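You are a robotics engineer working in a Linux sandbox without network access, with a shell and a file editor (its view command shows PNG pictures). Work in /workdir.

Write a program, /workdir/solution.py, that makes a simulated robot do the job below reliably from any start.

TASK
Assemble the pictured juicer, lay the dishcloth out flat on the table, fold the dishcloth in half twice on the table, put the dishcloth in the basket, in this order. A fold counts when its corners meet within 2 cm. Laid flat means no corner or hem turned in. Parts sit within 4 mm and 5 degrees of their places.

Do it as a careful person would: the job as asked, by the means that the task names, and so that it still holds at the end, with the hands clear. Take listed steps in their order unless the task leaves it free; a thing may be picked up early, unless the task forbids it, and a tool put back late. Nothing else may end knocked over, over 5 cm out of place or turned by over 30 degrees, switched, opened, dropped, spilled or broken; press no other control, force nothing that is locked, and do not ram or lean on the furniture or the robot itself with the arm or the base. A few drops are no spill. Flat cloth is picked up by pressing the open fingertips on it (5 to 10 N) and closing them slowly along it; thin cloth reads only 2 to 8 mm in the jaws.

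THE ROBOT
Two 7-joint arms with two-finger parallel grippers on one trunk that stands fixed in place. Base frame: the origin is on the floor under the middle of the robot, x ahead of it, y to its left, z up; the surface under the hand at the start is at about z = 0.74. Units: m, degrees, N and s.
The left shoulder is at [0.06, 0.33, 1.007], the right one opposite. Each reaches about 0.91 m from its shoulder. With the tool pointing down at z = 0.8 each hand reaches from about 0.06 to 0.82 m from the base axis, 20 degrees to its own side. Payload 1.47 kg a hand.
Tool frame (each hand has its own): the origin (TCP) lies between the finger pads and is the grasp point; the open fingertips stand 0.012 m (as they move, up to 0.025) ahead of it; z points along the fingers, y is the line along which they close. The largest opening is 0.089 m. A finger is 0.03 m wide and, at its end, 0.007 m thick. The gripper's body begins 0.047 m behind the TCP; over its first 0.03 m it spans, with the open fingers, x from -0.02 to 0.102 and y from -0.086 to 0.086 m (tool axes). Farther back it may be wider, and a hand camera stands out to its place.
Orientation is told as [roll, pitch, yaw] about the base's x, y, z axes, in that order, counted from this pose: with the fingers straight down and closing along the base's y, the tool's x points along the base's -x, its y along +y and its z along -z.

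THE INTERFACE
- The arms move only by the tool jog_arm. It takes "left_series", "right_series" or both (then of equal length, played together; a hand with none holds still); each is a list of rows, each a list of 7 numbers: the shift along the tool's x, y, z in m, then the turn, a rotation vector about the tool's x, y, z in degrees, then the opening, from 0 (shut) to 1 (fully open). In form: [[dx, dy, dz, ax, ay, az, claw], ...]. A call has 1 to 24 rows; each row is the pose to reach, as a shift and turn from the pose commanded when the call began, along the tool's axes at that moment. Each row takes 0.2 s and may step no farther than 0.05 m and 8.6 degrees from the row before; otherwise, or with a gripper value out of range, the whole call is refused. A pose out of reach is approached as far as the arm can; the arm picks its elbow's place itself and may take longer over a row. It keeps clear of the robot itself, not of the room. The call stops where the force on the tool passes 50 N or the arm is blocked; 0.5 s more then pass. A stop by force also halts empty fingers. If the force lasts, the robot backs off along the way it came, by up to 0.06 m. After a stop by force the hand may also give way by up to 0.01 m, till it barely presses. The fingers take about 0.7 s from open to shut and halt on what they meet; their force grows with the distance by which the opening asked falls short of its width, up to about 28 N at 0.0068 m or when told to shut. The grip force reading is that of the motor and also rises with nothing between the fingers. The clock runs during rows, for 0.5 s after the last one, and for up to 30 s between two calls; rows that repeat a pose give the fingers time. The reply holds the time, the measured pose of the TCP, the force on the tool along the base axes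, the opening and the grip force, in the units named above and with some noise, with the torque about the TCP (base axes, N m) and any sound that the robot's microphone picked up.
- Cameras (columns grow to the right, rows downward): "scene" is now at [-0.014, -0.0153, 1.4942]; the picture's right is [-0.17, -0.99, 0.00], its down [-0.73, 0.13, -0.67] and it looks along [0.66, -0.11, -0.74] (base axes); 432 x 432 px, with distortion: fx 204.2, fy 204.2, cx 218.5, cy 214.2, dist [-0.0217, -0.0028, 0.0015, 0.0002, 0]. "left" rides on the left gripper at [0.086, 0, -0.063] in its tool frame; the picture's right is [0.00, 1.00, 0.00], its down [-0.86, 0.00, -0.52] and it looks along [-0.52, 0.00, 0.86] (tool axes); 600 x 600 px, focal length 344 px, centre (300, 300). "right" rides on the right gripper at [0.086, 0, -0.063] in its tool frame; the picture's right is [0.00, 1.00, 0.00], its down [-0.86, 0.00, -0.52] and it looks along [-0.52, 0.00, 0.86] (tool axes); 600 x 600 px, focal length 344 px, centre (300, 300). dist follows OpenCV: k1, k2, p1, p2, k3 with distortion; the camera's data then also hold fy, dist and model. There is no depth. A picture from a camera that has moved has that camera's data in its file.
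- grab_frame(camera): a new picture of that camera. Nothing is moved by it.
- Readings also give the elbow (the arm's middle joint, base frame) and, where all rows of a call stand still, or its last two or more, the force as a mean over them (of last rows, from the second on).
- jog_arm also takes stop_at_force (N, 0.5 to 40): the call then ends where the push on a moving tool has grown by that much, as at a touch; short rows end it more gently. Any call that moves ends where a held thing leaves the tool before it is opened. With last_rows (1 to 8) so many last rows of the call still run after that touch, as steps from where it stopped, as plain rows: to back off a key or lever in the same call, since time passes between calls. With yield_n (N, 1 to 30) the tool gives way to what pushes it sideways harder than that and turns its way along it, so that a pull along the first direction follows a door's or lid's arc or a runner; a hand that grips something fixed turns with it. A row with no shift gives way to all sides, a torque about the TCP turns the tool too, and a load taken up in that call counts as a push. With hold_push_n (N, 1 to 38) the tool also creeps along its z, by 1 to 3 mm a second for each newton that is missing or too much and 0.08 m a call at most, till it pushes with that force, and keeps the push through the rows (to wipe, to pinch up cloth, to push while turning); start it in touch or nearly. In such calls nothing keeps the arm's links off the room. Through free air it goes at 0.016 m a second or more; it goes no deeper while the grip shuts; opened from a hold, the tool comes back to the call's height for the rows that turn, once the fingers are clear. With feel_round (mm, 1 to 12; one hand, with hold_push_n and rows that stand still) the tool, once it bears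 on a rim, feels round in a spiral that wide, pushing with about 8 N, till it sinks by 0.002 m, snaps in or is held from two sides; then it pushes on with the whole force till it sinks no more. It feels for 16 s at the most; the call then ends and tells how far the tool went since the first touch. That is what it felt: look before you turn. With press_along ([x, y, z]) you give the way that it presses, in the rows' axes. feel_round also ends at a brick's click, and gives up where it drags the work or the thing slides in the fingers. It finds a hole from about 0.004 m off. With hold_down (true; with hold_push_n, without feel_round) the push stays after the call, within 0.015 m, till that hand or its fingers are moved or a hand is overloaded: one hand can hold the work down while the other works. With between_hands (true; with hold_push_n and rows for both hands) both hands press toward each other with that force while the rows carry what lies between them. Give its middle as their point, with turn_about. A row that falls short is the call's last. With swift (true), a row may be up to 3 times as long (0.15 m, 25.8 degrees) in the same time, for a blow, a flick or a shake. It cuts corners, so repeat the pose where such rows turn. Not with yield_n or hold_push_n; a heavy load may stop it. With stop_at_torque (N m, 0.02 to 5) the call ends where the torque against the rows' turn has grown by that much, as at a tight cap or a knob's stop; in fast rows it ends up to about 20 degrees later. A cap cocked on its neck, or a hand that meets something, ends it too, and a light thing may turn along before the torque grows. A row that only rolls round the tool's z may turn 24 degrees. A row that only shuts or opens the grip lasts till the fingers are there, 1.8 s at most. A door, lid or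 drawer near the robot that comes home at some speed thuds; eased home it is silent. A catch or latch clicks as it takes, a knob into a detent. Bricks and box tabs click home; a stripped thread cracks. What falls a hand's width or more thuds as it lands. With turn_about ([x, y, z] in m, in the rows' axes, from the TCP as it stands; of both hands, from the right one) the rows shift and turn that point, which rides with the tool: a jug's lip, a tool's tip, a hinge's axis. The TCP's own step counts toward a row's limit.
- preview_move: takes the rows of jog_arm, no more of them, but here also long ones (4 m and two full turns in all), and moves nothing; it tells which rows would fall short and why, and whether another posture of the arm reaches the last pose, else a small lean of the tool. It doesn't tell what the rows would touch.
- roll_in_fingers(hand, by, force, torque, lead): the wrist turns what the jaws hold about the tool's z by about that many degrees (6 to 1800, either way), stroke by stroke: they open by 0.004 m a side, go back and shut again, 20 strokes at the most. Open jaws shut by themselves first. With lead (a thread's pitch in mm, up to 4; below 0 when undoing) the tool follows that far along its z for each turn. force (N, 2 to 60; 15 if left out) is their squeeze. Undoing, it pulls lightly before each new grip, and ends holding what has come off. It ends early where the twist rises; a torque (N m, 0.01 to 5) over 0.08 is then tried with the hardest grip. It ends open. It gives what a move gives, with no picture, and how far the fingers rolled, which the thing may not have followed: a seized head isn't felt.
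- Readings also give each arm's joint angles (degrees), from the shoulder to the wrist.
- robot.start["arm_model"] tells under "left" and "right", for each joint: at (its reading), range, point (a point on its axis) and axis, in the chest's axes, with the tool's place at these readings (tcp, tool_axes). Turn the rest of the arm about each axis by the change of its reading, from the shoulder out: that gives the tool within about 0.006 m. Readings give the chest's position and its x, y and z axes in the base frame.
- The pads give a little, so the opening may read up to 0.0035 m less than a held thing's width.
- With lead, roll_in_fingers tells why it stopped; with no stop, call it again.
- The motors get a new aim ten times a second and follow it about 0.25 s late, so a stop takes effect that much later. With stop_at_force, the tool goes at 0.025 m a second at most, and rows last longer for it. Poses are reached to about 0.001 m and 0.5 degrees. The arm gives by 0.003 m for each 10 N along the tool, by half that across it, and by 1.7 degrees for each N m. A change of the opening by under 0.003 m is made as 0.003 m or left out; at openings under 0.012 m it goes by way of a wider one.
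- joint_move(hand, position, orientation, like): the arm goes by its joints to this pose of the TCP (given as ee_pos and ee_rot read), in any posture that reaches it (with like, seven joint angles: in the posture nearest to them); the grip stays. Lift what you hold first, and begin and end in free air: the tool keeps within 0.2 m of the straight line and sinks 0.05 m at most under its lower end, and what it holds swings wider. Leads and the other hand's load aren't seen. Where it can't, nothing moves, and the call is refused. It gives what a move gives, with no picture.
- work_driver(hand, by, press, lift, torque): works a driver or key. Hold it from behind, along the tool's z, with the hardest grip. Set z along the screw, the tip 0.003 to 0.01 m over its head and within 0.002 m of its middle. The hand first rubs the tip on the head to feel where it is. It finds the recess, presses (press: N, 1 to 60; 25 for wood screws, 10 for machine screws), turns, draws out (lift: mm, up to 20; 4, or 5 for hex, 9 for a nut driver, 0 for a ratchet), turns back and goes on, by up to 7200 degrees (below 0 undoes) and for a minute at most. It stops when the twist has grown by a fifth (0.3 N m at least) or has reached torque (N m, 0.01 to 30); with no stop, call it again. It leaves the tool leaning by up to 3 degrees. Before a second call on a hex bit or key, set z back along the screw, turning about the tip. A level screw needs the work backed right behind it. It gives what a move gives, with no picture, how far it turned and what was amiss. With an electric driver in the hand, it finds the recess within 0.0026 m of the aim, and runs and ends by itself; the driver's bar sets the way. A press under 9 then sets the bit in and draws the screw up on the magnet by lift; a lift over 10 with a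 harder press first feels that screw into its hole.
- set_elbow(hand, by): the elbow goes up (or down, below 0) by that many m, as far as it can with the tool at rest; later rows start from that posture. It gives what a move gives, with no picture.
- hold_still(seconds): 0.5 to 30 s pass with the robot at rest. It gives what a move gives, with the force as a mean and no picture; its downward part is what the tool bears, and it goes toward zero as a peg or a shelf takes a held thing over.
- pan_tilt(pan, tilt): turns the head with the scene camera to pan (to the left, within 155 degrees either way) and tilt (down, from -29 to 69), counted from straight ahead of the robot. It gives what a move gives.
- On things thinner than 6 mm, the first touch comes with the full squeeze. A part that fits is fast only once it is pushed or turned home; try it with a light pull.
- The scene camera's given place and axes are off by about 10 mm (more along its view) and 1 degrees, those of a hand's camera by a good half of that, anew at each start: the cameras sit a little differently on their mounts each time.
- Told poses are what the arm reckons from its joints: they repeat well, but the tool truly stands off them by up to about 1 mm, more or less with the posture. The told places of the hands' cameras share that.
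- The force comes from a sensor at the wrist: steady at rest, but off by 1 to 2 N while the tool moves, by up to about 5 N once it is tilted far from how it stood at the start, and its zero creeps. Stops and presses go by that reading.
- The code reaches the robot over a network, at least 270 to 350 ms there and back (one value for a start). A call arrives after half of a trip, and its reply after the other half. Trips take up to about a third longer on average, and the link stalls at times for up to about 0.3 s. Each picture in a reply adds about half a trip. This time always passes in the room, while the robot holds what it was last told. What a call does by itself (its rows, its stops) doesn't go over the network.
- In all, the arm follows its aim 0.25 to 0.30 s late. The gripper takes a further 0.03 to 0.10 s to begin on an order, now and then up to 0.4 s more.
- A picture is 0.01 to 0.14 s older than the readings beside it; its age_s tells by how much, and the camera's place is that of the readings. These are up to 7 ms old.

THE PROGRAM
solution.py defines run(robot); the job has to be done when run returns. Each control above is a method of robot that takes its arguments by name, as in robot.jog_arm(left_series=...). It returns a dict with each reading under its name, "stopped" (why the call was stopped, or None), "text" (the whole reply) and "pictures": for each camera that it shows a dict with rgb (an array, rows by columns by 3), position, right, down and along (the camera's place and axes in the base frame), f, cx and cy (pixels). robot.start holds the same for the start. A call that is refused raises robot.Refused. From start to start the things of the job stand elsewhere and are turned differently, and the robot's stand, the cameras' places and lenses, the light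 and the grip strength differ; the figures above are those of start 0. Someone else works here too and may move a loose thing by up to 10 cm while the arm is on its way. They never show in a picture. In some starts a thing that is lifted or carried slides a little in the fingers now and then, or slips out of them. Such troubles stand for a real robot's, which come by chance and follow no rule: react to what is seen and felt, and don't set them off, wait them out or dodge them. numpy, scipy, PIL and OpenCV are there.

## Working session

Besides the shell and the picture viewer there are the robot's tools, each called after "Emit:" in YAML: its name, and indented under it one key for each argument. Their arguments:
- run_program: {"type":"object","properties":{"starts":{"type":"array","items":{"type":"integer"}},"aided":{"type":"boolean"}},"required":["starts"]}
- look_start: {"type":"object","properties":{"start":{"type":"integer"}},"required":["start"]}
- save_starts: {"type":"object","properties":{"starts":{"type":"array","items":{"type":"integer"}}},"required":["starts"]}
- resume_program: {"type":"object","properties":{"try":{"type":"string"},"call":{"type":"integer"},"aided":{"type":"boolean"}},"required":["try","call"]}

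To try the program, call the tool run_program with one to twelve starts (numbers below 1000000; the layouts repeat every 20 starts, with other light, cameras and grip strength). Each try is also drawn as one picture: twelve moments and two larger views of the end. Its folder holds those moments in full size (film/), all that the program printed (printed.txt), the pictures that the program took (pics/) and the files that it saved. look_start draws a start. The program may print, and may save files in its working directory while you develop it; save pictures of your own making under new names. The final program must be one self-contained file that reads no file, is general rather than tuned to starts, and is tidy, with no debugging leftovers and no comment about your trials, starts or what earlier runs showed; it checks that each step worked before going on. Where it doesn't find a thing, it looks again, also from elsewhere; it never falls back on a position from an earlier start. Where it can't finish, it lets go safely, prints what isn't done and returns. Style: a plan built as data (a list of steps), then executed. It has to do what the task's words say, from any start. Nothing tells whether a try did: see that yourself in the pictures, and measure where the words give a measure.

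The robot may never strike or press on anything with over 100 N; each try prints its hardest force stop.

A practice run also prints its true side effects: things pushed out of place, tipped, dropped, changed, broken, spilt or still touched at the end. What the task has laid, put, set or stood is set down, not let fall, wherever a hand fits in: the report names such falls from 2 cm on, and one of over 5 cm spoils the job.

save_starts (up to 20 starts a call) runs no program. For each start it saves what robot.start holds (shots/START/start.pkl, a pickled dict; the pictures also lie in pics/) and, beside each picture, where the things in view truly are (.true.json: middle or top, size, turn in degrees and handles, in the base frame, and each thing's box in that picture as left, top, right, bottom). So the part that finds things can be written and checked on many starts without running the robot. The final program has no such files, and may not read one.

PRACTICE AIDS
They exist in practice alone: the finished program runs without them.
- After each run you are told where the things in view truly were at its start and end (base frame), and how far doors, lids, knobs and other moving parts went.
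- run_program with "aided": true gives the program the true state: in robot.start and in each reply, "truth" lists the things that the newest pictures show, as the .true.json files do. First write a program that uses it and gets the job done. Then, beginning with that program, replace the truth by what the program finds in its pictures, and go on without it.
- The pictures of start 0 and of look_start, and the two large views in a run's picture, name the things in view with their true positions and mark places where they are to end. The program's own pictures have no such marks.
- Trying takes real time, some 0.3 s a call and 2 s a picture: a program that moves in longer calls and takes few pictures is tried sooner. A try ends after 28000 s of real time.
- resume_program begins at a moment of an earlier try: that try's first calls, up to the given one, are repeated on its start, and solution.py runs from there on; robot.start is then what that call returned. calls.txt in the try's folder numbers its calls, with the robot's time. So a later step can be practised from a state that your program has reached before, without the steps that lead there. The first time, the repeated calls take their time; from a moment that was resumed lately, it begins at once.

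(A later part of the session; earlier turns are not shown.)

```bash
cd /workdir && cat src/c_juicer.py
```

```text
# ---------------------------------------------------------------- assembling the juicer

@dataclass(frozen=True)
class Fitting:
    """How a part is taken and where it sits.

    The fingertips reach down to `tips` over its foot and `aside` from its axis, around a
    spot `width` thick.  Seated, its foot is `seat` over the foot of `base`, the part that
    centres it, and has `play` to either side.  If it bears within `taper` of its seat, it has
    wedged; if more than `slack` short of it, it stands on a rim.
    """
    part: Part
    base: Part
    seat: float
    tips: float
    width: float
    aside: float = 0.0
    play: float = 0.0
    taper: tuple = (0.0, 0.0)
    slack: float = 0.007
    clicks: bool = False


CUP_TAPER = 4.5
HANDLE_BEARING = -90.0
LONGEST_SLIDE = 0.014
PITCHES = (0, 7, -7, 14, -14)
PART_SURVEY = (((0.45, 0.3), 0.46, 40, 31), ((0.48, 0.25), 0.42, 90, 10), ((0.45, 0.35), 0.42, 180, 0),
               ((0.5, 0.1), 0.46, 180, -20), ((0.45, 0.15), 0.42, 260, 10))
CLOTH_SURVEY = (((0.36, -0.5), 0.42, 180, 0), ((0.45, -0.3), 0.42, 180, 0), ((0.6, -0.15), 0.47, 180, -25),
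                ((0.5, -0.1), 0.42, 100, 10), ((0.5, -0.15), 0.42, 260, 10), ((0.55, -0.1), 0.48, 320, 31),
                ((0.36, -0.2), 0.46, 180, 31), ((0.36, -0.38), 0.46, 180, 15), ((0.76, -0.4), 0.46, 180, -10),
                ((0.76, -0.24), 0.46, 180, -15))


def survey(body, hand, stations):
    return body.survey(hand, [viewpoint((*xy, TABLE), *rest) for xy, *rest in stations])


def hand_points(tool, opening):
    """Points on the outside of the fingers and under the gripper's body."""
    body = itertools.product(np.linspace(-0.02, 0.102, 7), np.linspace(-0.05, 0.05, 5), [-0.047])
    return np.vstack([*finger_points(opening), *body]) @ axes_of(tool).T + tool[:3]


def carried(tool, start, end, twist=0.0):
    """The tool pose that takes a held part from one sighting to another, twisted on its axis."""
    change = end.axes @ turn(twist * UP) @ start.axes.T
    return pose_of(end.foot + change @ (tool[:3] - start.foot), change @ axes_of(tool))


class Juicer:
    """The parts, where they were last seen, and the left hand's work on them."""

    def __init__(self, body):
        self.body = body
        self.seen, self.homes, self.stack, self.views = {}, {}, [STAND], []
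        self.handle, self.load, self.farthest = HANDLE_BEARING, None, 0.8

    # Looking

    def search(self):
        """Find the stand and the loose parts from high above."""
        self.body.park("right")
        self.views, taken = survey(self.body, "left", PART_SURVEY), []
        for part in PARTS:
            if part is STAND or part not in self.stack:
                seen = scan_rings(part, self.views, np.array([0.5, 0.22, TRAY]), (0.3, 0.44), 0.002, taken)
                log("search", part.name, seen, SPY.foot(part))
                if self.is_likely(seen, 0.5) or part not in self.seen:
                    taken.append((seen.foot, part.radius))
                    self.note(part, replace(seen, foot=np.r_[seen.foot[:2], support(part, self.views, seen)]))
        self.farthest = min(self.farthest, max(seen.foot[0] for seen in self.seen.values()) + 0.11)

    def is_likely(self, seen, score):
        """Whether a sighting fits well, and is not of the pictures on the leaflet behind the parts."""
        return seen.score > score and seen.foot[0] < self.farthest

    def note(self, part, seen):
        """Remember where a part is; the parts that are assembled move together."""
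        shift = np.r_[(seen.foot - self.seen.get(part, seen).foot)[:2], 0]
        if part in self.stack and length(shift) > 0.004:
            for other in self.stack:
                self.seen[other] = replace(self.seen[other], foot=self.seen[other].foot + shift)
        self.seen[part] = seen
        if self.is_loose(part):
            self.homes[part] = seen

    def is_loose(self, part):
        return self.seen[part].foot[2] < TRAY + 0.002

    def from_above(self, part, rolls=(0, 45, -45, 90, -90)):
        """A picture from as straight above a part as the arm can get."""
        body, target = self.body, self.seen[part].foot + part.height * UP
        inward = body.arms["left"].heading(target) + 180
        for slant, roll in itertools.product((0, 15, 30), rolls):
            tool = viewpoint(target, 0.19, inward + roll, slant)
            if body.reaches("left", tool, at_height(tool, max(tool[2], self.level()))):
                self.travel(tool, FULL_OPENING)
                return body.look("left")
        raise Trouble(f"the {part.name} is out of reach")

    def true_up(self):
        """Shift the left camera's mount so that the stand is seen on the table, in one place from all sides."""
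        terms, feet = [], []
        for roll in (100, -100, 0):
            view = self.from_above(STAND, (roll, roll / 2, 0))
            seen = fit_rings(STAND, view, scan_rings(STAND, [view], self.seen[STAND].foot, 0.008), 3)
            terms.append(np.c_[np.eye(3, 2), -view.axes])
            feet.append(seen.foot - self.seen[STAND].foot)
        terms, feet = np.vstack([*terms, 0.2 * np.eye(3, 5, 2)]), np.r_[np.ravel(feet), np.zeros(3)]
        answer = np.linalg.lstsq(terms, feet)[0]
        log("true_up", answer, terms @ answer - feet)
        if abs(terms @ answer - feet).max() < 0.0015:
            self.body.cameras["left"][0][:3] += answer[2:]

    def locate(self, part):
        """Measure a part from above; look farther afield if it has gone."""
        for _ in range(4):
            view, foot = self.from_above(part), self.seen[part].foot
            near = scan_rings(part, [view], foot, 0.008)
            log("locate", part.name, near, SPY.foot(part))
            if near.score > 0.58:
                self.note(part, fit_rings(part, view, near))
                return view
            taken = [(seen.foot, other.radius) for other, seen in self.seen.items()
                     if other is not part and not (part in self.stack and other in self.stack)]
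            far = scan_rings(part, [view], foot, 0.14, 0.002, taken)
            log("  far", far)
            if not self.is_likely(far, 0.55):
                self.search()
            elif part in self.stack:
                self.note(part, far)
            else:
                self.note(part, replace(far, foot=np.r_[far.foot[:2], support(part, [view], far)]))
        raise Trouble(f"the {part.name} is not to be seen standing anywhere")

    # Moving

    def top(self, parts):
        return max(self.seen[part].foot[2] + part.height for part in parts)

    def level(self):
        """The height at which the empty hand clears all parts."""
        return self.top(self.seen) + 0.06

    def travel(self, goal, opening=None, hanging=0.0):
        """Take the left hand to a pose, over all the parts on the way."""
        self.body.travel("left", goal, self.level() + hanging, opening)

    def clearance(self, part, tool, opening):
        points, least = hand_points(tool, opening), 0.015
        for other, seen in self.seen.items():
            if other is not part:
                radius = 0.092 if other is CUP else other.radius
                beside = np.linalg.norm(points[:, :2] - seen.foot[:2], axis=1) - radius
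                least = min(least, np.maximum(beside, points[:, 2] - seen.foot[2] - other.height).min())
        return least

    def grasps(self, fitting, views):
        """Ways to take an upright part, as (side, yaw, lean, yaw at its seat)."""
        part, level = fitting.part, np.zeros(2)
        if part is CUP:
            handle = handle_bearing(views, self.seen[part])
            return [(handle + 180, handle + flip, toward(handle) * CUP_TAPER, HANDLE_BEARING + flip)
                    for flip in (-90, 90)]
        if part is SIEVE:
            tab = tab_bearing(views, self.seen[part])
            return [(side, side, level, self.handle + 180) for side in (tab, tab + 180)]
        return [(0, yaw, level, self.handle + 180) for yaw in range(0, 360, 15)]

    def choose_grasp(self, fitting, views, opening):
        """The reachable grasp with the most room, and the hand's yaw at the part's seat."""
        part, arm, choices = fitting.part, self.body.arms["left"], []
        for (side, yaw, lean, seat_yaw), pitch in itertools.product(self.grasps(fitting, views), PITCHES):
            tips = fitting.tips + FINGER_WIDTH / 2 * abs(toward(pitch)[1])
            tool = tips_at(fitting.aside * toward(side), tips, yaw, lean + pitch * toward(yaw), fitting.width)
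            tool = carried(tool, Sighting(np.zeros(3)), self.seen[part])
            rolls = abs(arm.roll(tool)) + abs(arm.roll(pose(self.seen[STAND].foot, 0, seat_yaw)))
            camera_to_leaflet = max(0.3, -toward(yaw)[0]) * (part is SIEVE)
            merit = (self.clearance(part, tool, opening) - 0.02 * camera_to_leaflet - 1e-5 * rolls
                     - 0.001 * abs(pitch))
            choices.append((merit, tool, seat_yaw))
        for _, tool, seat_yaw in sorted(choices, key=lambda choice: -choice[0]):
            if self.body.reaches("left", tool, at_height(tool, self.level() + fitting.tips)):
                return tool, seat_yaw
        raise Trouble(f"the {part.name} is out of reach")

    def holds(self):
        return self.body.opening["left"] == 0 and self.body.width("left") > 0.0007

    def let_go(self, fitting, seen):
        body = self.body
        body.grip("left", fitting.width + 0.008, rows=2)
        self.seen[fitting.part], self.load = seen, None
        body.move("left", at_height(body.aim["left"], seen.foot[2] + fitting.part.height + 0.045))

    def take(self, fitting):
        """Grasp a part and lift it; tell how it is held, or None if that has not worked."""
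        body, part = self.body, fitting.part
        above = self.locate(part)
        seen, opening = self.seen[part], fitting.width + (0.022 if fitting.width < 0.02 else 0.014)
        tool, _ = self.choose_grasp(fitting, [above, *self.views], opening)
        self.travel(at_height(tool, seen.foot[2] + part.height + 0.085), FULL_OPENING)
        slanted = body.look("left")
        again = fit_rings(part, slanted, seen)
        log("take", seen, again, SPY.foot(part))
        if again.score < 0.4 or length(again.foot - seen.foot) > 0.007:
            return None
        tool, seat_yaw = self.choose_grasp(fitting, [above, slanted], opening)
        body.settle("left", np.r_[at_height(tool, max(tool[2], seen.foot[2] + part.height + 0.034)), opening])
        if body.move("left", tool, stop_at_force=6):
            return None
        body.grip("left", 0, rows=4)
        if not -0.0033 < body.width("left") - fitting.width < 0.0022:
            body.grip("left", opening)
            return None
        grasp = body.tool("left")
        if not fitting.aside:
            closing = axes_of(grasp)[:, 1]
            seen = replace(seen, foot=seen.foot - closing * (closing @ (seen.foot - grasp[:3])))
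        log("held", seen, SPY.foot(part))
        self.load = fitting, carried(grasp, seen, self.homes[part])
        body.move("left", shifted(body.aim["left"], z=0.02), step=0.01)
        return grasp, seen, seat_yaw

    def seat_of(self, fitting):
        """Where a part belongs: on its base, and as near the stand's axis as its play allows."""
        foot = self.seen[fitting.base].foot + fitting.seat * UP
        off = (self.seen[STAND].foot - foot)[:2]
        return Sighting(foot + np.r_[unit(off) * min(length(off), fitting.play), 0])

    def lower(self, seat, force=4):
        """Lower the held part till it bears; tell how far short of its seat that is."""
        self.body.move("left", shifted(seat, z=-0.008), stop_at_force=force, step=0.003)
        return self.body.tool("left")[2] - seat[2]

    def insert(self, fitting, seat):
        """Lower the held part into its seat, feeling for it if it lands on a rim.

        A part that has slid in the fingers is home before the hand is.
        """
        body, short = self.body, self.lower(seat)
        log("touch", round(short * 1000, 1), SPY.foot(fitting.part), SPY.foot(fitting.base))
        if fitting.taper[0] < short < fitting.taper[1] and self.holds():
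            short = self.lower(seat, force=9)
            log("pushed", round(short * 1000, 1), SPY.foot(fitting.part), SPY.foot(fitting.base))
        if fitting.slack < short < 0.03 and self.holds():
            body.move("left", body.aim["left"], wait=3, hold_push_n=9, feel_round=5)
            body.move("left", shifted(body.aim["left"], z=0.003))
            short = self.lower(at_height(body.aim["left"], seat[2]))
            log("felt", round(short * 1000, 1), SPY.foot(fitting.part), SPY.foot(fitting.base))
        return -0.004 < short < (fitting.slack if fitting.clicks else LONGEST_SLIDE) and self.holds()

    def put(self, fitting, grasp, held, seat_yaw):
        """Set the held part in its seat, or back where it stood if it does not go in."""
        body, goal = self.body, self.seat_of(fitting)
        seat = carried(grasp, held, goal, seat_yaw - grasp[5])
        over = shifted(seat, z=self.top(self.stack) - goal.foot[2] + 0.022)
        self.travel(over, hanging=fitting.tips)
        body.settle("left", over)
        if self.holds() and self.insert(fitting, seat):
            self.let_go(fitting, goal)
            return True
        self.put_back()
        return False

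    def put_back(self):
        """Set a part that is still in the hand back where it stood."""
        if self.load and self.holds():
            fitting, tool = self.load
            with suppress(Trouble):
                self.travel(shifted(tool, z=0.035), hanging=fitting.tips + 0.015)
            self.lower(tool)
            self.let_go(fitting, self.homes[fitting.part])
        self.load = None

    def press(self, fitting):
        """Press a part home with the shut fingertips; tell whether it is home."""
        body, seen = self.body, self.seen[fitting.part]
        tool = tips_at(seen.foot, seen.foot[2] + fitting.part.height, body.aim["left"][5])
        for force in (28, 36):
            self.travel(shifted(tool, z=0.03), 0.0)
            body.settle("left", shifted(tool, z=0.01))
            body.move("left", shifted(tool, z=-0.016), stop_at_force=force, step=0.002)
            clicked, short = body.heard_click(), body.tool("left")[2] - tool[2]
            log("press", round(short * 1000, 1), clicked, SPY.foot(fitting.part))
            body.move("left", shifted(tool, z=0.02))
            if clicked:
                return True
        return abs(short) < 0.002

    def righted(self, part):
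        """A picture from above a part; if the strainer shows askew in it, its high side is pressed down first."""
        for _ in range(3):
            view = self.from_above(part)
            seen = fit_rings(STRAINER, view, self.seen[STRAINER], 5)
            log("   tilt", seen, SPY.foot(STRAINER))
            if length(seen.tilt) < 4.5:
                break
            high = seen.foot + seen.axes @ np.r_[0.054 * unit(across(seen.tilt)), STRAINER.height]
            tool = tips_at(high, high[2], 180 + wrap(bearing(seen.tilt), 180))
            self.travel(shifted(tool, z=0.02), 0.0)
            self.body.move("left", shifted(tool, z=-0.016), stop_at_force=8, step=0.003)
            self.body.move("left", shifted(tool, z=0.03))
        return view

    def sits(self, fitting):
        """Whether the part is seen in its place."""
        part, goal = fitting.part, self.seen[fitting.base].foot + fitting.seat * UP
        view = self.righted(part) if part in (STRAINER, SIEVE) else self.from_above(part)
        seen = self.seen[part] = fit_rings(part, view, scan_rings(part, [view], goal, 0.012))
        log("sits", seen, SPY.foot(part))
        if part is CUP:
            self.handle = handle_bearing([view], seen)
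        if part in (SIEVE, LIME, LEMON):
            self.note(STRAINER, fit_rings(STRAINER, view, self.seen[STRAINER]))
            log("   around", self.seen[STRAINER], SPY.foot(STRAINER))
            goal[:2] = self.seen[STRAINER].foot[:2]
        return seen.score > 0.5 and length(seen.foot - goal) < (0.008 if part is GRIP else 0.004)

    def fit(self, fitting):
        """Put one part on the juicer."""
        log("=====", fitting.part.name)
        for attempt in range(6):
            if (attempt or fitting.base is STAND) and self.is_loose(fitting.part):
                self.locate(self.stack[-1])
            taken = self.take(fitting)
            if (taken and self.put(fitting, *taken) and (not fitting.clicks or self.press(fitting))
                    and self.sits(fitting)):
                self.stack.append(fitting.part)
                return
            log("RETRY", SPY.foot(fitting.part))
        raise Trouble(f"the {fitting.part.name} does not sit in its place")


FITTINGS = (
    Fitting(CUP, STAND, seat=0.016, tips=0.05, width=0.0056, aside=0.0507, taper=(0.0025, 0.014)),
    Fitting(STRAINER, CUP, seat=0.063, tips=0.006, width=0.01, play=0.0018),
    Fitting(SIEVE, STRAINER, seat=0.004, tips=0.007, width=0.004, aside=0.03, play=0.0012, slack=0.0025),
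    Fitting(LIME, STRAINER, seat=0.004, tips=0.005, width=0.038, taper=(0.006, 0.018), slack=0.006, clicks=True),
    Fitting(LEMON, LIME, seat=0.0, tips=0.005, width=0.058, play=0.001),
    Fitting(DOME, STRAINER, seat=0.016, tips=0.0555, width=0.012, play=0.002),
    Fitting(GRIP, DOME, seat=0.0545, tips=0.006, width=0.029, taper=(0.006, 0.015), slack=0.006, clicks=True),
)
```

```bash
cd /workdir && sed -n 80,140p runs/063_start157/log.txt | cut -c1-250; cat runs/063_start157/printed.txt | tail -5
```

```text
  #55 pic left
locate cup (foot=([0.3913, 0.1203, 0.756 ]), score=0.599978506565094, tilt=(0.0, 0.0)) (([0.3836, 0.124 , 0.756 ]), 0, -92.0)
  #56 146.5 jog_a 22  l [0.3259, 0.4453, 0.8598] [0.7, 31.1, -105.3] F[0.5, 0.3, -0.2] w0.0888   
  #57 pic left
locate strainer (foot=([0.3308, 0.4927, 0.744 ]), score=0.3210649788379669, tilt=(0.0, 0.0)) (([0.383, 0.124, 0.819]), 0, 152.0)
  far (foot=([0.3178, 0.5007, 0.744 ]), score=0.4622024893760681, tilt=(0.0, 0.0))
  #58 148.5 joint 0  r [0.3001, -0.5502, 1.1198] [-0.1, 0.0, -179.9] F[0.5, 0.5, -0.2] w0.0888   
  #59 150.8 jog_a 7  l [0.3233, 0.4463, 1.0689] [0.9, 31.0, -105.4] F[0.0, 0.6, 0.2] w0.0888   
  #60 155.8 joint 0  l [0.3344, 0.2026, 1.0707] [0.0, -0.1, 40.2] F[0.1, 0.8, 0.2] w0.0888   
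  #61 pic left
  #62 158.1 joint 0  l [0.4803, 0.2344, 1.0636] [0.2, 21.0, 90.1] F[0.2, 0.3, 0.2] w0.0888   
  #63 pic left
  #64 161.6 joint 0  l [0.4094, 0.3502, 1.0615] [-0.1, 31.0, -179.9] F[0.2, 0.5, -0.2] w0.0888   
  #65 pic left
  #66 164.8 joint 0  l [0.3374, 0.1002, 1.0657] [-0.3, 51.0, 179.9] F[0.6, 0.3, 0.1] w0.0888   
  #67 pic left
  #68 167.5 joint 0  l [0.4527, 0.1656, 1.0637] [0.2, 21.1, -99.8] F[0.3, 0.2, 0.1] w0.0888   
  #69 pic left
search stand (foot=([0.384, 0.126, 0.744]), score=0.6532347798347473, tilt=(0.0, 0.0)) (([0.384, 0.125, 0.74 ]), 0, 45.0)
search lemon cone (foot=([0.395, 0.363, 0.744]), score=1.2849748134613037, tilt=(0.0, 0.0)) (([0.395, 0.362, 0.744]), 0, -93.0)
search sieve (foot=([0.585, 0.129, 0.744]), score=1.130340814590454, tilt=(0.0, 0.0)) (([0.588, 0.129, 0.74 ]), 0, -86.0)
search lime cone (foot=([0.333, 0.317, 0.744]), score=1.3099638223648071, tilt=(0.0, 0.0)) (([0.333, 0.317, 0.744]), 0, -93.0)
search grip (foot=([0.3015, 0.3815, 0.744 ]), score=1.3020946979522705, tilt=(0.0, 0.0)) (([0.301, 0.383, 0.744]), 0, -93.0)
search strainer (foot=([0.52 , 0.336, 0.744]), score=0.574856162071228, tilt=(0.0, 0.0)) (([0.383, 0.124, 0.819]), 0, 152.0)
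search dome (foot=([0.6765, 0.0685, 0.744 ]), score=0.41998907923698425, tilt=(0.0, 0.0)) (([0.511, 0.337, 0.744]), 0, -93.0)
  #70 179.2 jog_a 15  l [0.4792, 0.336, 0.8614] [-0.2, 31.1, -179.3] F[0.1, 0.4, 0.0] w0.0888   
  #71 pic left
locate strainer (foot=([0.519 , 0.3365, 0.744 ]), score=0.516505241394043, tilt=(0.0, 0.0)) (([0.383, 0.124, 0.819]), 0, 152.0)
  far (foot=([0.53 , 0.436, 0.744]), score=0.36895832419395447, tilt=(0.0, 0.0))
  #72 181.3 joint 0  r [0.3002, -0.5501, 1.1198] [0.0, 0.0, -179.9] F[0.0, 0.5, -0.3] w0.0888   
  #73 183.6 jog_a 7  l [0.4783, 0.3354, 1.0712] [-0.1, 31.1, -179.3] F[0.2, 0.4, -0.2] w0.0888   
  #74 187.4 joint 0  l [0.3342, 0.2024, 1.0714] [-0.2, -0.1, 39.9] F[0.2, 0.6, 0.1] w0.0888   
  #75 pic left
  #76 189.7 joint 0  l [0.4806, 0.2339, 1.0635] [0.1, 21.2, 90.2] F[-0.2, 0.2, -0.2] w0.0888   
  #77 pic left
  #78 193.3 joint 0  l [0.4093, 0.3503, 1.0619] [-0.1, 31.2, -180.0] F[0.2, 0.4, -0.2] w0.0888   
  #79 pic left
  #80 196.7 joint 0  l [0.3375, 0.0995, 1.0655] [0.2, 51.1, -179.7] F[0.5, 0.5, 0.0] w0.0888   
  #81 pic left
  #82 199.3 joint 0  l [0.4534, 0.1653, 1.064] [0.0, 21.0, -100.0] F[0.4, 0.3, 0.3] w0.0888   
  #83 pic left
search stand (foot=([0.384, 0.126, 0.744]), score=0.6536164879798889, tilt=(0.0, 0.0)) (([0.384, 0.125, 0.74 ]), 0, 45.0)
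search lemon cone (foot=([0.395, 0.363, 0.744]), score=1.2820154428482056, tilt=(0.0, 0.0)) (([0.395, 0.362, 0.744]), 0, -93.0)
search sieve (foot=([0.585, 0.129, 0.744]), score=1.136836290359497, tilt=(0.0, 0.0)) (([0.588, 0.129, 0.74 ]), 0, -86.0)
search lime cone (foot=([0.333, 0.317, 0.744]), score=1.328047513961792, tilt=(0.0, 0.0)) (([0.333, 0.317, 0.744]), 0, -93.0)
search grip (foot=([0.3015, 0.3815, 0.744 ]), score=1.3013521432876587, tilt=(0.0, 0.0)) (([0.301, 0.383, 0.744]), 0, -93.0)
search strainer (foot=([0.522, 0.336, 0.744]), score=0.5700625777244568, tilt=(0.0, 0.0)) (([0.383, 0.124, 0.819]), 0, 152.0)
search dome (foot=([0.6745, 0.0665, 0.744 ]), score=0.4215168058872223, tilt=(0.0, 0.0)) (([0.511, 0.337, 0.744]), 0, -93.0)
  #84 211.4 jog_a 15  l [0.4811, 0.3357, 0.8613] [0.0, 31.0, -179.3] F[-0.1, -0.1, 0.3] w0.0888   
  #85 pic left
locate strainer (foot=([0.518, 0.335, 0.744]), score=0.5072119832038879, tilt=(0.0, 0.0)) (([0.383, 0.124, 0.819]), 0, 152.0)
  far (foot=([0.53 , 0.434, 0.744]), score=0.3652195334434509, tilt=(0.0, 0.0))
  #86 213.4 joint 0  r [0.3001, -0.5501, 1.1198] [0.0, 0.0, -179.9] F[-0.1, 0.6, -0.4] w0.0888   
  #87 215.9 jog_a 7  l [0.4809, 0.335, 1.0717] [0.0, 31.1, -179.3] F[0.5, 0.2, 0.1] w0.0888   
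  #88 219.8 joint 0  l [0.3344, 0.2032, 1.0706] [0.1, 0.2, 39.8] F[0.0, 0.6, 0.3] w0.0888   
  #89 pic left
  #90 221.9 joint 0  l [0.4806, 0.2341, 1.0641] [-0.1, 21.1, 89.8] F[0.4, 0.3, -0.2] w0.0888   
  #91 pic left
  #92 225.4 joint 0  l [0.4087, 0.3497, 1.0614] [0.0, 31.3, -179.8] F[0.3, 0.5, -0.2] w0.0888   
  #93 pic left
  #94 228.8 joint 0  l [0.3379, 0.0993, 1.0663] [-0.2, 51.0, 179.8] F[0.2, 0.6, -0.1] w0.0888   
<run_path>.Trouble: the strainer is not to be seen standing anywhere
```

```bash
cd /workdir && cat src/a_base.py
```

```text
"""Assemble the juicer, spread the dishcloth, fold it twice and lay it in the basket.

Lengths are in metres and angles in degrees, in the base frame.  A tool pose is the
vector [x, y, z, lean_x, lean_y, yaw]: the fingers point down, turned by yaw, and then
lean toward the level direction (lean_x, lean_y) by that vector's length.
"""
import itertools
import math
from contextlib import suppress
from dataclasses import dataclass, replace
from functools import cached_property, partial
from typing import Callable

import cv2
import numpy as np
from scipy.ndimage import gaussian_filter1d
from scipy.optimize import least_squares, minimize
from scipy.spatial.transform import Rotation

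TABLE = 0.74
HIGH = 1.12
CLEAR = TABLE + 0.27
FULL_OPENING = 0.0888
FINGER_WIDTH = 0.03
HANDS = ("left", "right")
UP = np.array([0.0, 0.0, 1.0])
FINGERS_DOWN = np.diag([-1.0, 1.0, -1.0])
CAMERA_PLACE = np.array([0.086, 0.0, -0.063])
CAMERA_PITCH = 31.1
CAMERA_AXES = np.array([[0, -0.856, -0.517], [1, 0, 0], [0, -0.517, 0.856]])
WRIST_REACH = (0.16, 0.637)
EXTRA_LEANS = sorted(range(-45, 64, 3), key=abs)


class Trouble(Exception):
    """A step has not worked."""


# ---------------------------------------------------------------- geometry

def length(vector):
    return float(np.linalg.norm(vector))


def unit(vector):
    return np.asarray(vector, float) / (length(vector) + 1e-12)


def toward(angle):
    return np.array([math.cos(math.radians(angle)), math.sin(math.radians(angle))])


def bearing(vector):
    return math.degrees(math.atan2(vector[1], vector[0]))


def across(vector):
    """A level vector turned to the left by a right angle."""
    return np.array([-vector[1], vector[0]])


def wrap(angle, span=360.0):
    return (angle + span / 2) % span - span / 2


def turn(vector):
    return Rotation.from_rotvec(np.radians(vector)).as_matrix()


def pose(xy, z, yaw, lean=(0.0, 0.0)):
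    return np.array([xy[0], xy[1], z, lean[0], lean[1], yaw], float)


def shifted(start, xy=(0.0, 0.0), z=0.0):
    return start + pose(xy, z, 0.0)


def at_height(start, z):
    return shifted(start, z=z - start[2])


def axes_of(tool):
    """The tool's x, y and z as columns."""
    return turn([tool[4], -tool[3], 0.0]) @ turn(UP * tool[5]) @ FINGERS_DOWN


def pose_of(position, axes):
    lean = unit(axes[:2, 2]) * math.degrees(math.acos(np.clip(-axes[2, 2], -1, 1)))
    upright = turn([-lean[1], lean[0], 0.0]) @ axes
    return pose(position, position[2], bearing(-upright[:, 0]), lean)


def tip_ahead(opening):
    """How far the fingertips stand ahead of the tool's origin."""
    return float(np.interp(opening, [0, 0.036, 0.058, 0.075, FULL_OPENING],
                           [0.0257, 0.025, 0.0215, 0.017, 0.012]))


def finger_points(opening):
    """Points on the outside of each finger, in the tool's axes."""
    return np.array([[(x * FINGER_WIDTH / 2, side * (opening / 2 + thick), tip_ahead(opening) - back)
                      for x in (-1, 0, 1)
                      for back, thick in ((0, 0), (0, 0.007), (0.02, 0.012), (0.04, 0.024), (0.059, 0.042),
                                          (0.059, 0))] for side in (-1, 1)])


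def tips_at(xy, z, yaw, lean=(0.0, 0.0), opening=0.0):
    """The tool pose that puts the middle between the fingertips at this place."""
    tool = pose(xy, z, yaw, lean)
    tool[:3] -= tip_ahead(opening) * axes_of(tool)[:, 2]
    return tool


def viewpoint(target, distance, yaw, slant=0.0):
    """The tool pose whose camera looks at a point, this far slanted from the vertical."""
    tool = pose(target, target[2], yaw, toward(yaw) * (slant - CAMERA_PITCH))
    tool[:3] -= axes_of(tool) @ (CAMERA_PLACE + distance * CAMERA_AXES[:, 2])
    return tool


# ---------------------------------------------------------------- pictures

def ramp(value, low, high):
    return np.clip((value - low) / (high - low), 0, 1)


class View:
    """A picture, with its camera's place corrected by the fitted mount."""

    def __init__(self, picture, mount=np.zeros(6), cast=(0.0, 0.0), opening=FULL_OPENING):
        told = np.column_stack([picture["right"], picture["down"], picture["along"]])
        self.place = picture["position"] + told @ mount[:3]
        self.axes = told @ turn(mount[3:])
        self.focal = np.array([picture["f"], picture.get("fy", picture["f"])])
        self.centre = np.array([picture["cx"], picture["cy"]]) - 0.5
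        self.rgb = np.ascontiguousarray(picture["rgb"])
        self.cast = cast
        self.fingers = picture["position"] + (finger_points(opening) - CAMERA_PLACE) @ CAMERA_AXES @ told.T
        if picture.get("dist") is not None:
            lens = np.diag([*self.focal, 1.0])
            lens[:2, 2] = self.centre
            self.rgb = cv2.undistort(self.rgb, lens, np.array(picture["dist"], float))

    def pixels(self, points):
        seen = (points - self.place) @ self.axes
        return seen[..., :2] / np.maximum(seen[..., 2:], 1e-3) * self.focal + self.centre

    def rays(self, pixels):
        flat = (np.asarray(pixels, float) - self.centre) / self.focal
        return np.concatenate([flat, np.ones_like(flat[..., :1])], -1) @ self.axes.T

    def sample(self, image, points):
        """The values of an image of this view where the points appear, zero outside."""
        pixels = self.pixels(points).astype(np.float32)
        values = cv2.remap(image, pixels.reshape(-1, *pixels.shape[-2:]), None, cv2.INTER_LINEAR)
        return values.reshape(pixels.shape[:-1] + image.shape[2:])

    @cached_property
    def light(self):
        return np.log(cv2.GaussianBlur(self.rgb.astype(np.float32), (0, 0), 0.8) + 6)

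    @cached_property
    def edges(self):
        return edge_field(self.light, 0.04)

    @cached_property
    def unhidden(self):
        """One where the room shows, zero on the fingers and the gripper's body."""
        hidden = np.zeros(self.rgb.shape[:2], np.float32)
        hidden[-50:] = 1
        for finger in self.pixels(self.fingers).astype(np.int32):
            cv2.fillConvexPoly(hidden, cv2.convexHull(finger), 1)
        return 1 - cv2.dilate(hidden, np.ones((25, 25)))

    @cached_property
    def tint(self):
        """Red over green and green over blue, as logarithms, without the colour cast."""
        red, green, blue = cv2.split(self.light)
        return red - green - self.cast[0], green - blue - self.cast[1]

    @cached_property
    def colours(self):
        """For each colour, how surely each pixel has it."""
        warm, gold = self.tint
        lit = ramp(self.light.max(2), 3.3, 3.7)
        ranges = {
            "green": ramp(warm, 0.05, -0.08) * ramp(gold, 0.2, 0.35),
            "yellow": ramp(warm, 0.0, 0.08) * ramp(gold - 1.43 * warm, 0.25, 0.5),
            "orange": ramp(warm, 0.5, 0.62) * ramp(gold - 0.5 * warm, -0.1, 0.05),
            "red": ramp(warm - gold, 0.1, 0.34),
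            "wicker": ramp(gold - warm, 0.2, 0.36) * ramp(warm, 0.12, 0.22),
            "pale": ramp(np.hypot(warm - 0.08, gold - 0.14), 0.3, 0.2),
            "wood": ramp(np.hypot(warm - 0.4, gold - 0.57), 0.3, 0.2),
        }
        return {name: (share * lit).astype(np.float32) for name, share in ranges.items()}


def edge_field(light, faint):
    """Cosine and sine of twice the edges' normal angle, weighted by their distinctness."""
    gx = cv2.Sobel(light, cv2.CV_32F, 1, 0, scale=0.125)
    gy = cv2.Sobel(light, cv2.CV_32F, 0, 1, scale=0.125)
    xx, yy, xy = (gx * gx).sum(2), (gy * gy).sum(2), (gx * gy).sum(2)
    size = np.sqrt(xx + yy) + 1e-6
    return np.dstack([xx - yy, 2 * xy]) / (size * (size + faint))[..., None]


def colour_cast(pictures):
    """How far the camera shifts the tint of the wooden top."""
    tints = np.concatenate([np.dstack(View(picture).tint)[:360:4, ::4].reshape(-1, 2) for picture in pictures])
    wood = tints[(tints[:, 0] > 0.18) & (tints[:, 0] < 0.6) & (tints[:, 1] > 0.32)]
    return tuple(float(shift) for shift in np.median(wood, 0) - (0.42, 0.6))


def fit_mount(pictures):
    """The shift and turn of a hand's camera that make the rays of common features meet."""
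    views = [View(picture) for picture in pictures]
    sift, features = cv2.SIFT_create(nfeatures=1500, contrastThreshold=0.02), []
    for view in views:
        grey = cv2.cvtColor(view.rgb, cv2.COLOR_RGB2GRAY)
        lit = cv2.erode((cv2.blur(grey, (5, 5)) > 30).astype(np.uint8), np.ones((9, 9), np.uint8))
        keys, marks = sift.detectAndCompute(grey, lit)
        if len(keys) > 10:
            rays = view.rays(np.array([key.pt for key in keys]) - 0.25) @ view.axes
            features.append((view, rays, np.sqrt(marks / marks.sum(1, keepdims=True))))
    pairs = [((a[0].place, b[0].place), (a[0].axes, b[0].axes), (a[1][m.queryIdx], b[1][m.trainIdx]))
             for a, b in itertools.combinations(features, 2)
             for m, second in cv2.BFMatcher().knnMatch(a[2], b[2], k=2)
             if m.distance < 0.8 * second.distance]
    if len(pairs) < 60:
        raise Trouble("the camera shows too little to be calibrated")
    places, axes, rays = (np.array(column) for column in zip(*pairs))

    def meet(mount):
        origin = places + axes @ mount[:3]
        way = np.einsum("npab,npb->npa", axes @ turn(mount[3:]), rays)
        base, normal = origin[:, 1] - origin[:, 0], np.cross(way[:, 0], way[:, 1])
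        size = np.linalg.norm(normal, axis=1) + 1e-9
        depth = (np.cross(base, way[:, 1]) * normal).sum(1) / size ** 2
        return (base * normal).sum(1) / size, origin[:, 0, 2] + depth * way[:, 0, 2], size

    mount, spread = np.zeros(6), np.array([0.005] * 3 + [0.6] * 3)
    for gate in (0.025, 0.008, 0.003, 0.0015):
        miss, height, size = meet(mount)
        good = (abs(miss) < gate) & (height > TABLE - 0.04) & (height < TABLE + 0.3) & (size > 0.05)
        mount = least_squares(lambda m: np.r_[meet(m)[0][good], 0.0005 * m / spread], mount,
                              loss="soft_l1", f_scale=gate / 4, x_scale=spread).x
    return mount


class Map:
    """A level grid of points; rows run along x and columns along y."""

    def __init__(self, centre, half, step):
        self.step = step
        self.origin = np.asarray(centre[:2], float) - half
        counts = np.ceil(2 * np.broadcast_to(half, 2) / step).astype(int) + 1
        self.xy = self.origin + step * np.moveaxis(np.indices(counts), 0, -1)

    def of(self, view, image, z):
        return view.sample(image, np.dstack([self.xy, np.full(self.xy.shape[:2], z)]))

    def peak(self, image):
        return self.xy[np.unravel_index(np.argmax(image), image.shape)]


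# ---------------------------------------------------------------- the robot

class Arm:
    """The kinematics of one arm."""

    def __init__(self, start, hand):
        model = start["arm_model"][hand]
        chest, origin = np.array(start["chest axes"]).T, np.array(start["chest position"])
        self.sign = 1 if hand == "left" else -1
        self.angles = np.array(model["at"], float)
        self.low, self.high = np.array(model["range"], float).T
        self.points = np.array(model["point"]) @ chest.T + origin
        self.hinges = np.array([unit(chest @ axis) for axis in model["axis"]])
        self.tcp = chest @ model["tcp"] + origin
        self.axes = Rotation.from_matrix(chest @ np.array(model["tool_axes"]).T).as_matrix()
        wrist = (self.tcp - self.points[5]) @ self.axes
        self.wrist_back, self.wrist_aside = wrist[2], length(wrist[:2])

    def heading(self, xy):
        return bearing(np.asarray(xy[:2]) - self.points[0, :2])

    def roll(self, tool):
        """How far the wrist is rolled from the middle of its range."""
        return wrap(tool[5] - self.heading(tool) - 180)

    def strain(self, tool):
        """By how much the wrist would be too far from the shoulder, or too near to it."""
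        hand = (tool[:3] - self.points[0]) @ axes_of(tool)
        span = math.hypot(hand[2] - self.wrist_back, length(hand[:2]) - self.wrist_aside)
        return max(span - WRIST_REACH[1], WRIST_REACH[0] - span, 0.0)

    def leaning(self, xy, z, yaw, lean=(0.0, 0.0), opening=0.0):
        """The pose with the fingertips at a place, leaning as much more as the reach needs."""
        outward = toward(self.heading(xy))
        tools = [tips_at(xy, z, yaw, lean + extra * outward, opening) for extra in EXTRA_LEANS]
        return min(tools, key=self.strain)

    def nearest(self, tool):
        """The pose itself, or the nearest one in line with the shoulder that does not strain the arm."""
        inward = -0.01 * toward(self.heading(tool))
        return min((shifted(tool, count * inward) for count in sorted(range(-10, 20), key=abs)), key=self.strain)

    def arc(self, start, end):
        """Poses that lead round the shoulder from one pose to another."""
        shoulder, ends = self.points[0, :2], []
        for tool in (start, end):
            ends.append([length(tool[:2] - shoulder), self.heading(tool), *tool[2:5], self.roll(tool)])
        count = 1 + int(abs(ends[1][1] - ends[0][1]) / 25)
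        return [pose(shoulder + radius * toward(heading), z, heading + 180 + roll, lean)
                for radius, heading, z, *lean, roll in np.linspace(*ends, count + 1)[1:]]

    def solve(self, tool, margin=2.0, elbow_out=0.0):
        """Joint angles for a pose with the elbow up and this far outward, or None if out of reach."""
        angles = np.array([-self.sign * self.heading(tool), 10, 0, 110, 0, 60,
                           np.clip(self.sign * self.roll(tool), -165, 165)], float)
        angles += elbow_out * np.array([-300, 200, 350, 0, -200, 0, 0])
        wanted, outward = axes_of(tool), np.r_[toward(self.heading(tool) + 90 * self.sign), 0]
        for count in range(70):
            axes, shift, points, hinges = np.eye(3), np.zeros(3), [], []
            for point, hinge, step in zip(self.points, self.hinges,
                                          turn(self.hinges * (angles - self.angles)[:, None])):
                points.append(axes @ point + shift)
                hinges.append(axes @ hinge)
                axes = axes @ step
                shift = points[-1] - axes @ point
            tcp = axes @ self.tcp + shift
            twist = Rotation.from_matrix(wanted @ (axes @ self.axes).T).as_rotvec()
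            miss = np.r_[tool[:3] - tcp, 0.3 * twist]
            if count > 12 and length(miss) < 5e-4:
                return angles
            jacobian = np.vstack([np.cross(hinges, tcp - np.array(points)).T, 0.3 * np.array(hinges).T])
            inverse = jacobian.T @ np.linalg.inv(jacobian @ jacobian.T + 4e-4 * np.eye(6))
            change = np.degrees(inverse @ miss)
            if count < 40:
                wish = -angles * [0, 0, 0.3, 0, 0.1, 0, 0]
                if elbow_out:
                    sway = np.cross(hinges[:3], points[3] - np.array(points[:3])) @ outward
                    wish = np.r_[1500 * sway * (elbow_out - outward @ (points[3] - points[0])), np.zeros(4)]
                change += (np.eye(7) - inverse @ jacobian) @ wish
            change *= min(1, 17 / (abs(change).max() + 1e-9))
            angles = np.clip(angles + change, self.low + margin, self.high - margin)
        return None


class Body:
    """The robot, moved by poses in the base frame."""

    def __init__(self, robot):
        self.robot, self.reading = robot, robot.start
        self.arms = {hand: Arm(robot.start, hand) for hand in HANDS}
        self.opening = {hand: self.width(hand) for hand in HANDS}
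        self.aim = {hand: self.tool(hand) for hand in HANDS}
        self.cameras = {}

    def tool(self, hand):
        """The measured pose, with its yaw counted along the wrist's range."""
        arm = self.arms[hand]
        axes = Rotation.from_euler("xyz", self.reading[hand + "_ee_rot"], degrees=True).as_matrix()
        tool = pose_of(np.array(self.reading[hand + "_ee_pos"], float), axes @ FINGERS_DOWN)
        rough = arm.heading(tool) + 180 + arm.sign * self.reading[hand + "_joint angles"][6]
        tool[5] = rough + wrap(tool[5] - rough)
        return tool

    def width(self, hand):
        return self.reading[hand + "_grip_width"]

    def force(self, hand):
        return np.array(self.reading.get(hand + "_mean force", self.reading[hand + "_wrist_force"]))

    def heard_click(self):
        return any(sound in str(self.reading.get("heard")) for sound in ("snap", "click"))

    def reaches(self, hand, *tools):
        arm = self.arms[hand]
        return all(abs(arm.roll(tool)) < 165 and arm.solve(tool, 4.0) is not None for tool in tools)

    def rows(self, ways, step):
        """Cut the ways into rows that the hands play together."""
        rows = {hand: [np.r_[self.aim[hand], self.opening[hand]]] for hand in ways}
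        for goals in zip(*ways.values()):
            spans = {}
            for hand, goal in zip(ways, goals):
                arm, last = self.arms[hand], rows[hand][-1]
                span = np.r_[goal, last[6]][:7] - last
                span[5] = wrap(span[5])
                if abs(span[5]) > 20:
                    span[5] = arm.heading(goal) + 180 + arm.roll(goal) - last[5]
                spans[hand] = span
            count = max(math.ceil(max(length(span[:3]) / step, (length(span[3:5]) + abs(span[5])) / 8.4, 1))
                        for span in spans.values())
            for hand, span in spans.items():
                rows[hand] += list(np.linspace(rows[hand][-1], rows[hand][-1] + span, count + 1)[1:])
        return {hand: series[1:] for hand, series in rows.items()}

    def follow(self, ways, step=0.04, wait=0, **options):
        """Lead the hands through equally many poses each; tell whether they were stopped.

        A seventh number in a pose is the opening to reach with it.
        """
        rows = {hand: series + series[-1:] * wait for hand, series in self.rows(ways, step).items()}
        for first in range(0, max(map(len, rows.values())), 24):
            series = {}
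            for hand in ways:
                base, axes = self.aim[hand], axes_of(self.aim[hand])
                series[hand + "_series"] = [
                    [*((row[:3] - base[:3]) @ axes).tolist(),
                     *Rotation.from_matrix(axes.T @ axes_of(row)).as_rotvec(degrees=True).tolist(),
                     float(np.clip(row[6] / FULL_OPENING, 0, 1))] for row in rows[hand][first:first + 24]]
            self.reading = self.robot.jog_arm(**series, **options)
            for hand in ways:
                self.note_end(hand, rows[hand][first:first + 24], options)
            if self.halted():
                break
        return self.halted()

    def halted(self):
        return bool(self.reading["stopped"]) or "out of reach" in self.reading["text"]

    def note_end(self, hand, rows, options=()):
        """Keep track of the commanded pose, which the next call's rows count from."""
        tool, end = self.tool(hand), rows[-1].copy()
        if self.halted():
            way = np.array([np.r_[self.aim[hand], self.opening[hand]], *rows])
            way = np.linspace(way[:-1], way[1:], 50, axis=1).reshape(-1, 7)[::-1]
            end = way[np.argmin(np.linalg.norm((way[:, :6] - tool) * [1, 1, 1, 0.001, 0.001, 0.001], axis=1))]
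        unloaded = tool[:3] - 0.0003 * self.force(hand) * (length(self.force(hand)) > 3)
        if "feel_round" in options:
            end[:3] = unloaded
        elif "hold_push_n" in options:
            along = axes_of(self.aim[hand]) @ options.get("press_along", UP)
            end[:3] += along * (along @ (unloaded - end[:3]))
        if length(end[:3] - unloaded) > 0.004 or length(end[3:6] - tool[3:]) > 3:
            end[:6] = np.r_[unloaded, tool[3:]]
        self.aim[hand], self.opening[hand] = end[:6], end[6]

    def move(self, hand, *goals, **options):
        return self.follow({hand: goals}, **options)

    def settle(self, hand, goal):
        """Go to a pose in free air and take up what is left of the miss."""
        self.move(hand, goal, wait=1)
        for _ in range(2):
            miss = self.tool(hand)[:3] - goal[:3]
            if length(miss) < 0.0009:
                break
            self.aim[hand][:3] += 0.7 * miss
            self.move(hand, goal, wait=1)

    def grip(self, hand, opening, rows=1):
        openings = np.linspace(self.opening[hand], opening, rows + 1)[1:]
        self.move(hand, *(np.r_[self.aim[hand], each] for each in openings), wait=2)

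    def rise(self, hand, z=HIGH):
        """Take a hand straight up; if it sticks while still low, try farther out or nearer to the table's middle."""
        outward, onward = (0, 0.04 * self.arms[hand].sign), (math.copysign(0.04, 0.4 - self.aim[hand][0]), 0)
        for aside in ((0, 0), outward, onward, outward, onward):
            tool = shifted(self.aim[hand], aside)
            if tool[2] < z - 0.01:
                self.move(hand, tool, *(self.arms[hand].nearest(at_height(tool, each))
                                        for each in (min(z, tool[2] + 0.05), z)))
            if self.aim[hand][2] > min(z, CLEAR) - 0.01:
                return
        raise Trouble(f"the {hand} hand cannot rise")

    def swing(self, hand, goal, elbow_out=0.0):
        """Go by the joints, high above the table, into the posture with the elbow up."""
        self.rise(hand, min(HIGH, goal[2]))
        angles = self.arms[hand].solve(goal, elbow_out=elbow_out)
        if angles is None:
            raise Trouble(f"the {hand} hand cannot reach a pose")
        told = Rotation.from_matrix(axes_of(goal) @ FINGERS_DOWN).as_euler("xyz", degrees=True)
        try:
            self.reading = self.robot.joint_move(hand=hand, position=goal[:3].tolist(),
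                                                 orientation=told.tolist(), like=angles.tolist())
        except self.robot.Refused:
            self.move(hand, goal)
        else:
            self.aim[hand] = self.tool(hand)
            self.note_end(hand, [np.r_[goal[:5], self.aim[hand][5] + wrap(goal[5] - self.aim[hand][5]),
                                       self.opening[hand]]])

    def travel(self, hand, goal, level, opening=None):
        """Take a hand to a pose by way of a height that clears what is in between."""
        arm = self.arms[hand]
        start, end = (arm.nearest(at_height(tool, max(level, tool[2]))) for tool in (self.aim[hand], goal))
        way = [start, start] if self.aim[hand][2] < level - 0.005 else []
        way += arm.arc(start, end)
        way[-1] = np.r_[end, self.opening[hand] if opening is None else opening]
        if self.move(hand, *way, goal):
            self.swing(hand, arm.nearest(at_height(goal, max(goal[2], level + 0.08))))
            if self.move(hand, np.r_[goal, way[-1][6]]):
                raise Trouble(f"the {hand} hand is held up on its way")

    def park(self, hand):
        """Take a hand up, away from the other one and out to its own side."""
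        arm = self.arms[hand]
        self.rise(hand)
        if length(self.aim["left"][:3] - self.aim["right"][:3]) < 0.45:
            self.move(hand, arm.nearest(shifted(self.aim[hand], (0, 0.15 * arm.sign))))
        self.swing(hand, pose((0.3, 0.55 * arm.sign), HIGH, 180))

    def picture(self, camera):
        return self.robot.grab_frame(camera=camera)["pictures"][camera]

    def look(self, hand):
        return View(self.picture(hand), *self.cameras[hand], self.width(hand))

    def survey(self, hand, viewpoints):
        """Pictures from several poses; the first survey also calibrates the camera."""
        pictures = []
        for tool in viewpoints:
            self.swing(hand, tool)
            if self.opening[hand] < FULL_OPENING - 0.004:
                self.grip(hand, FULL_OPENING)
            if self.width(hand) < FULL_OPENING / 2:
                raise Trouble(f"the {hand} hand's fingers do not open")
            pictures.append(self.picture(hand))
        if hand not in self.cameras:
            self.cameras[hand] = fit_mount(pictures), colour_cast(pictures)
        return [View(picture, *self.cameras[hand]) for picture in pictures]
```

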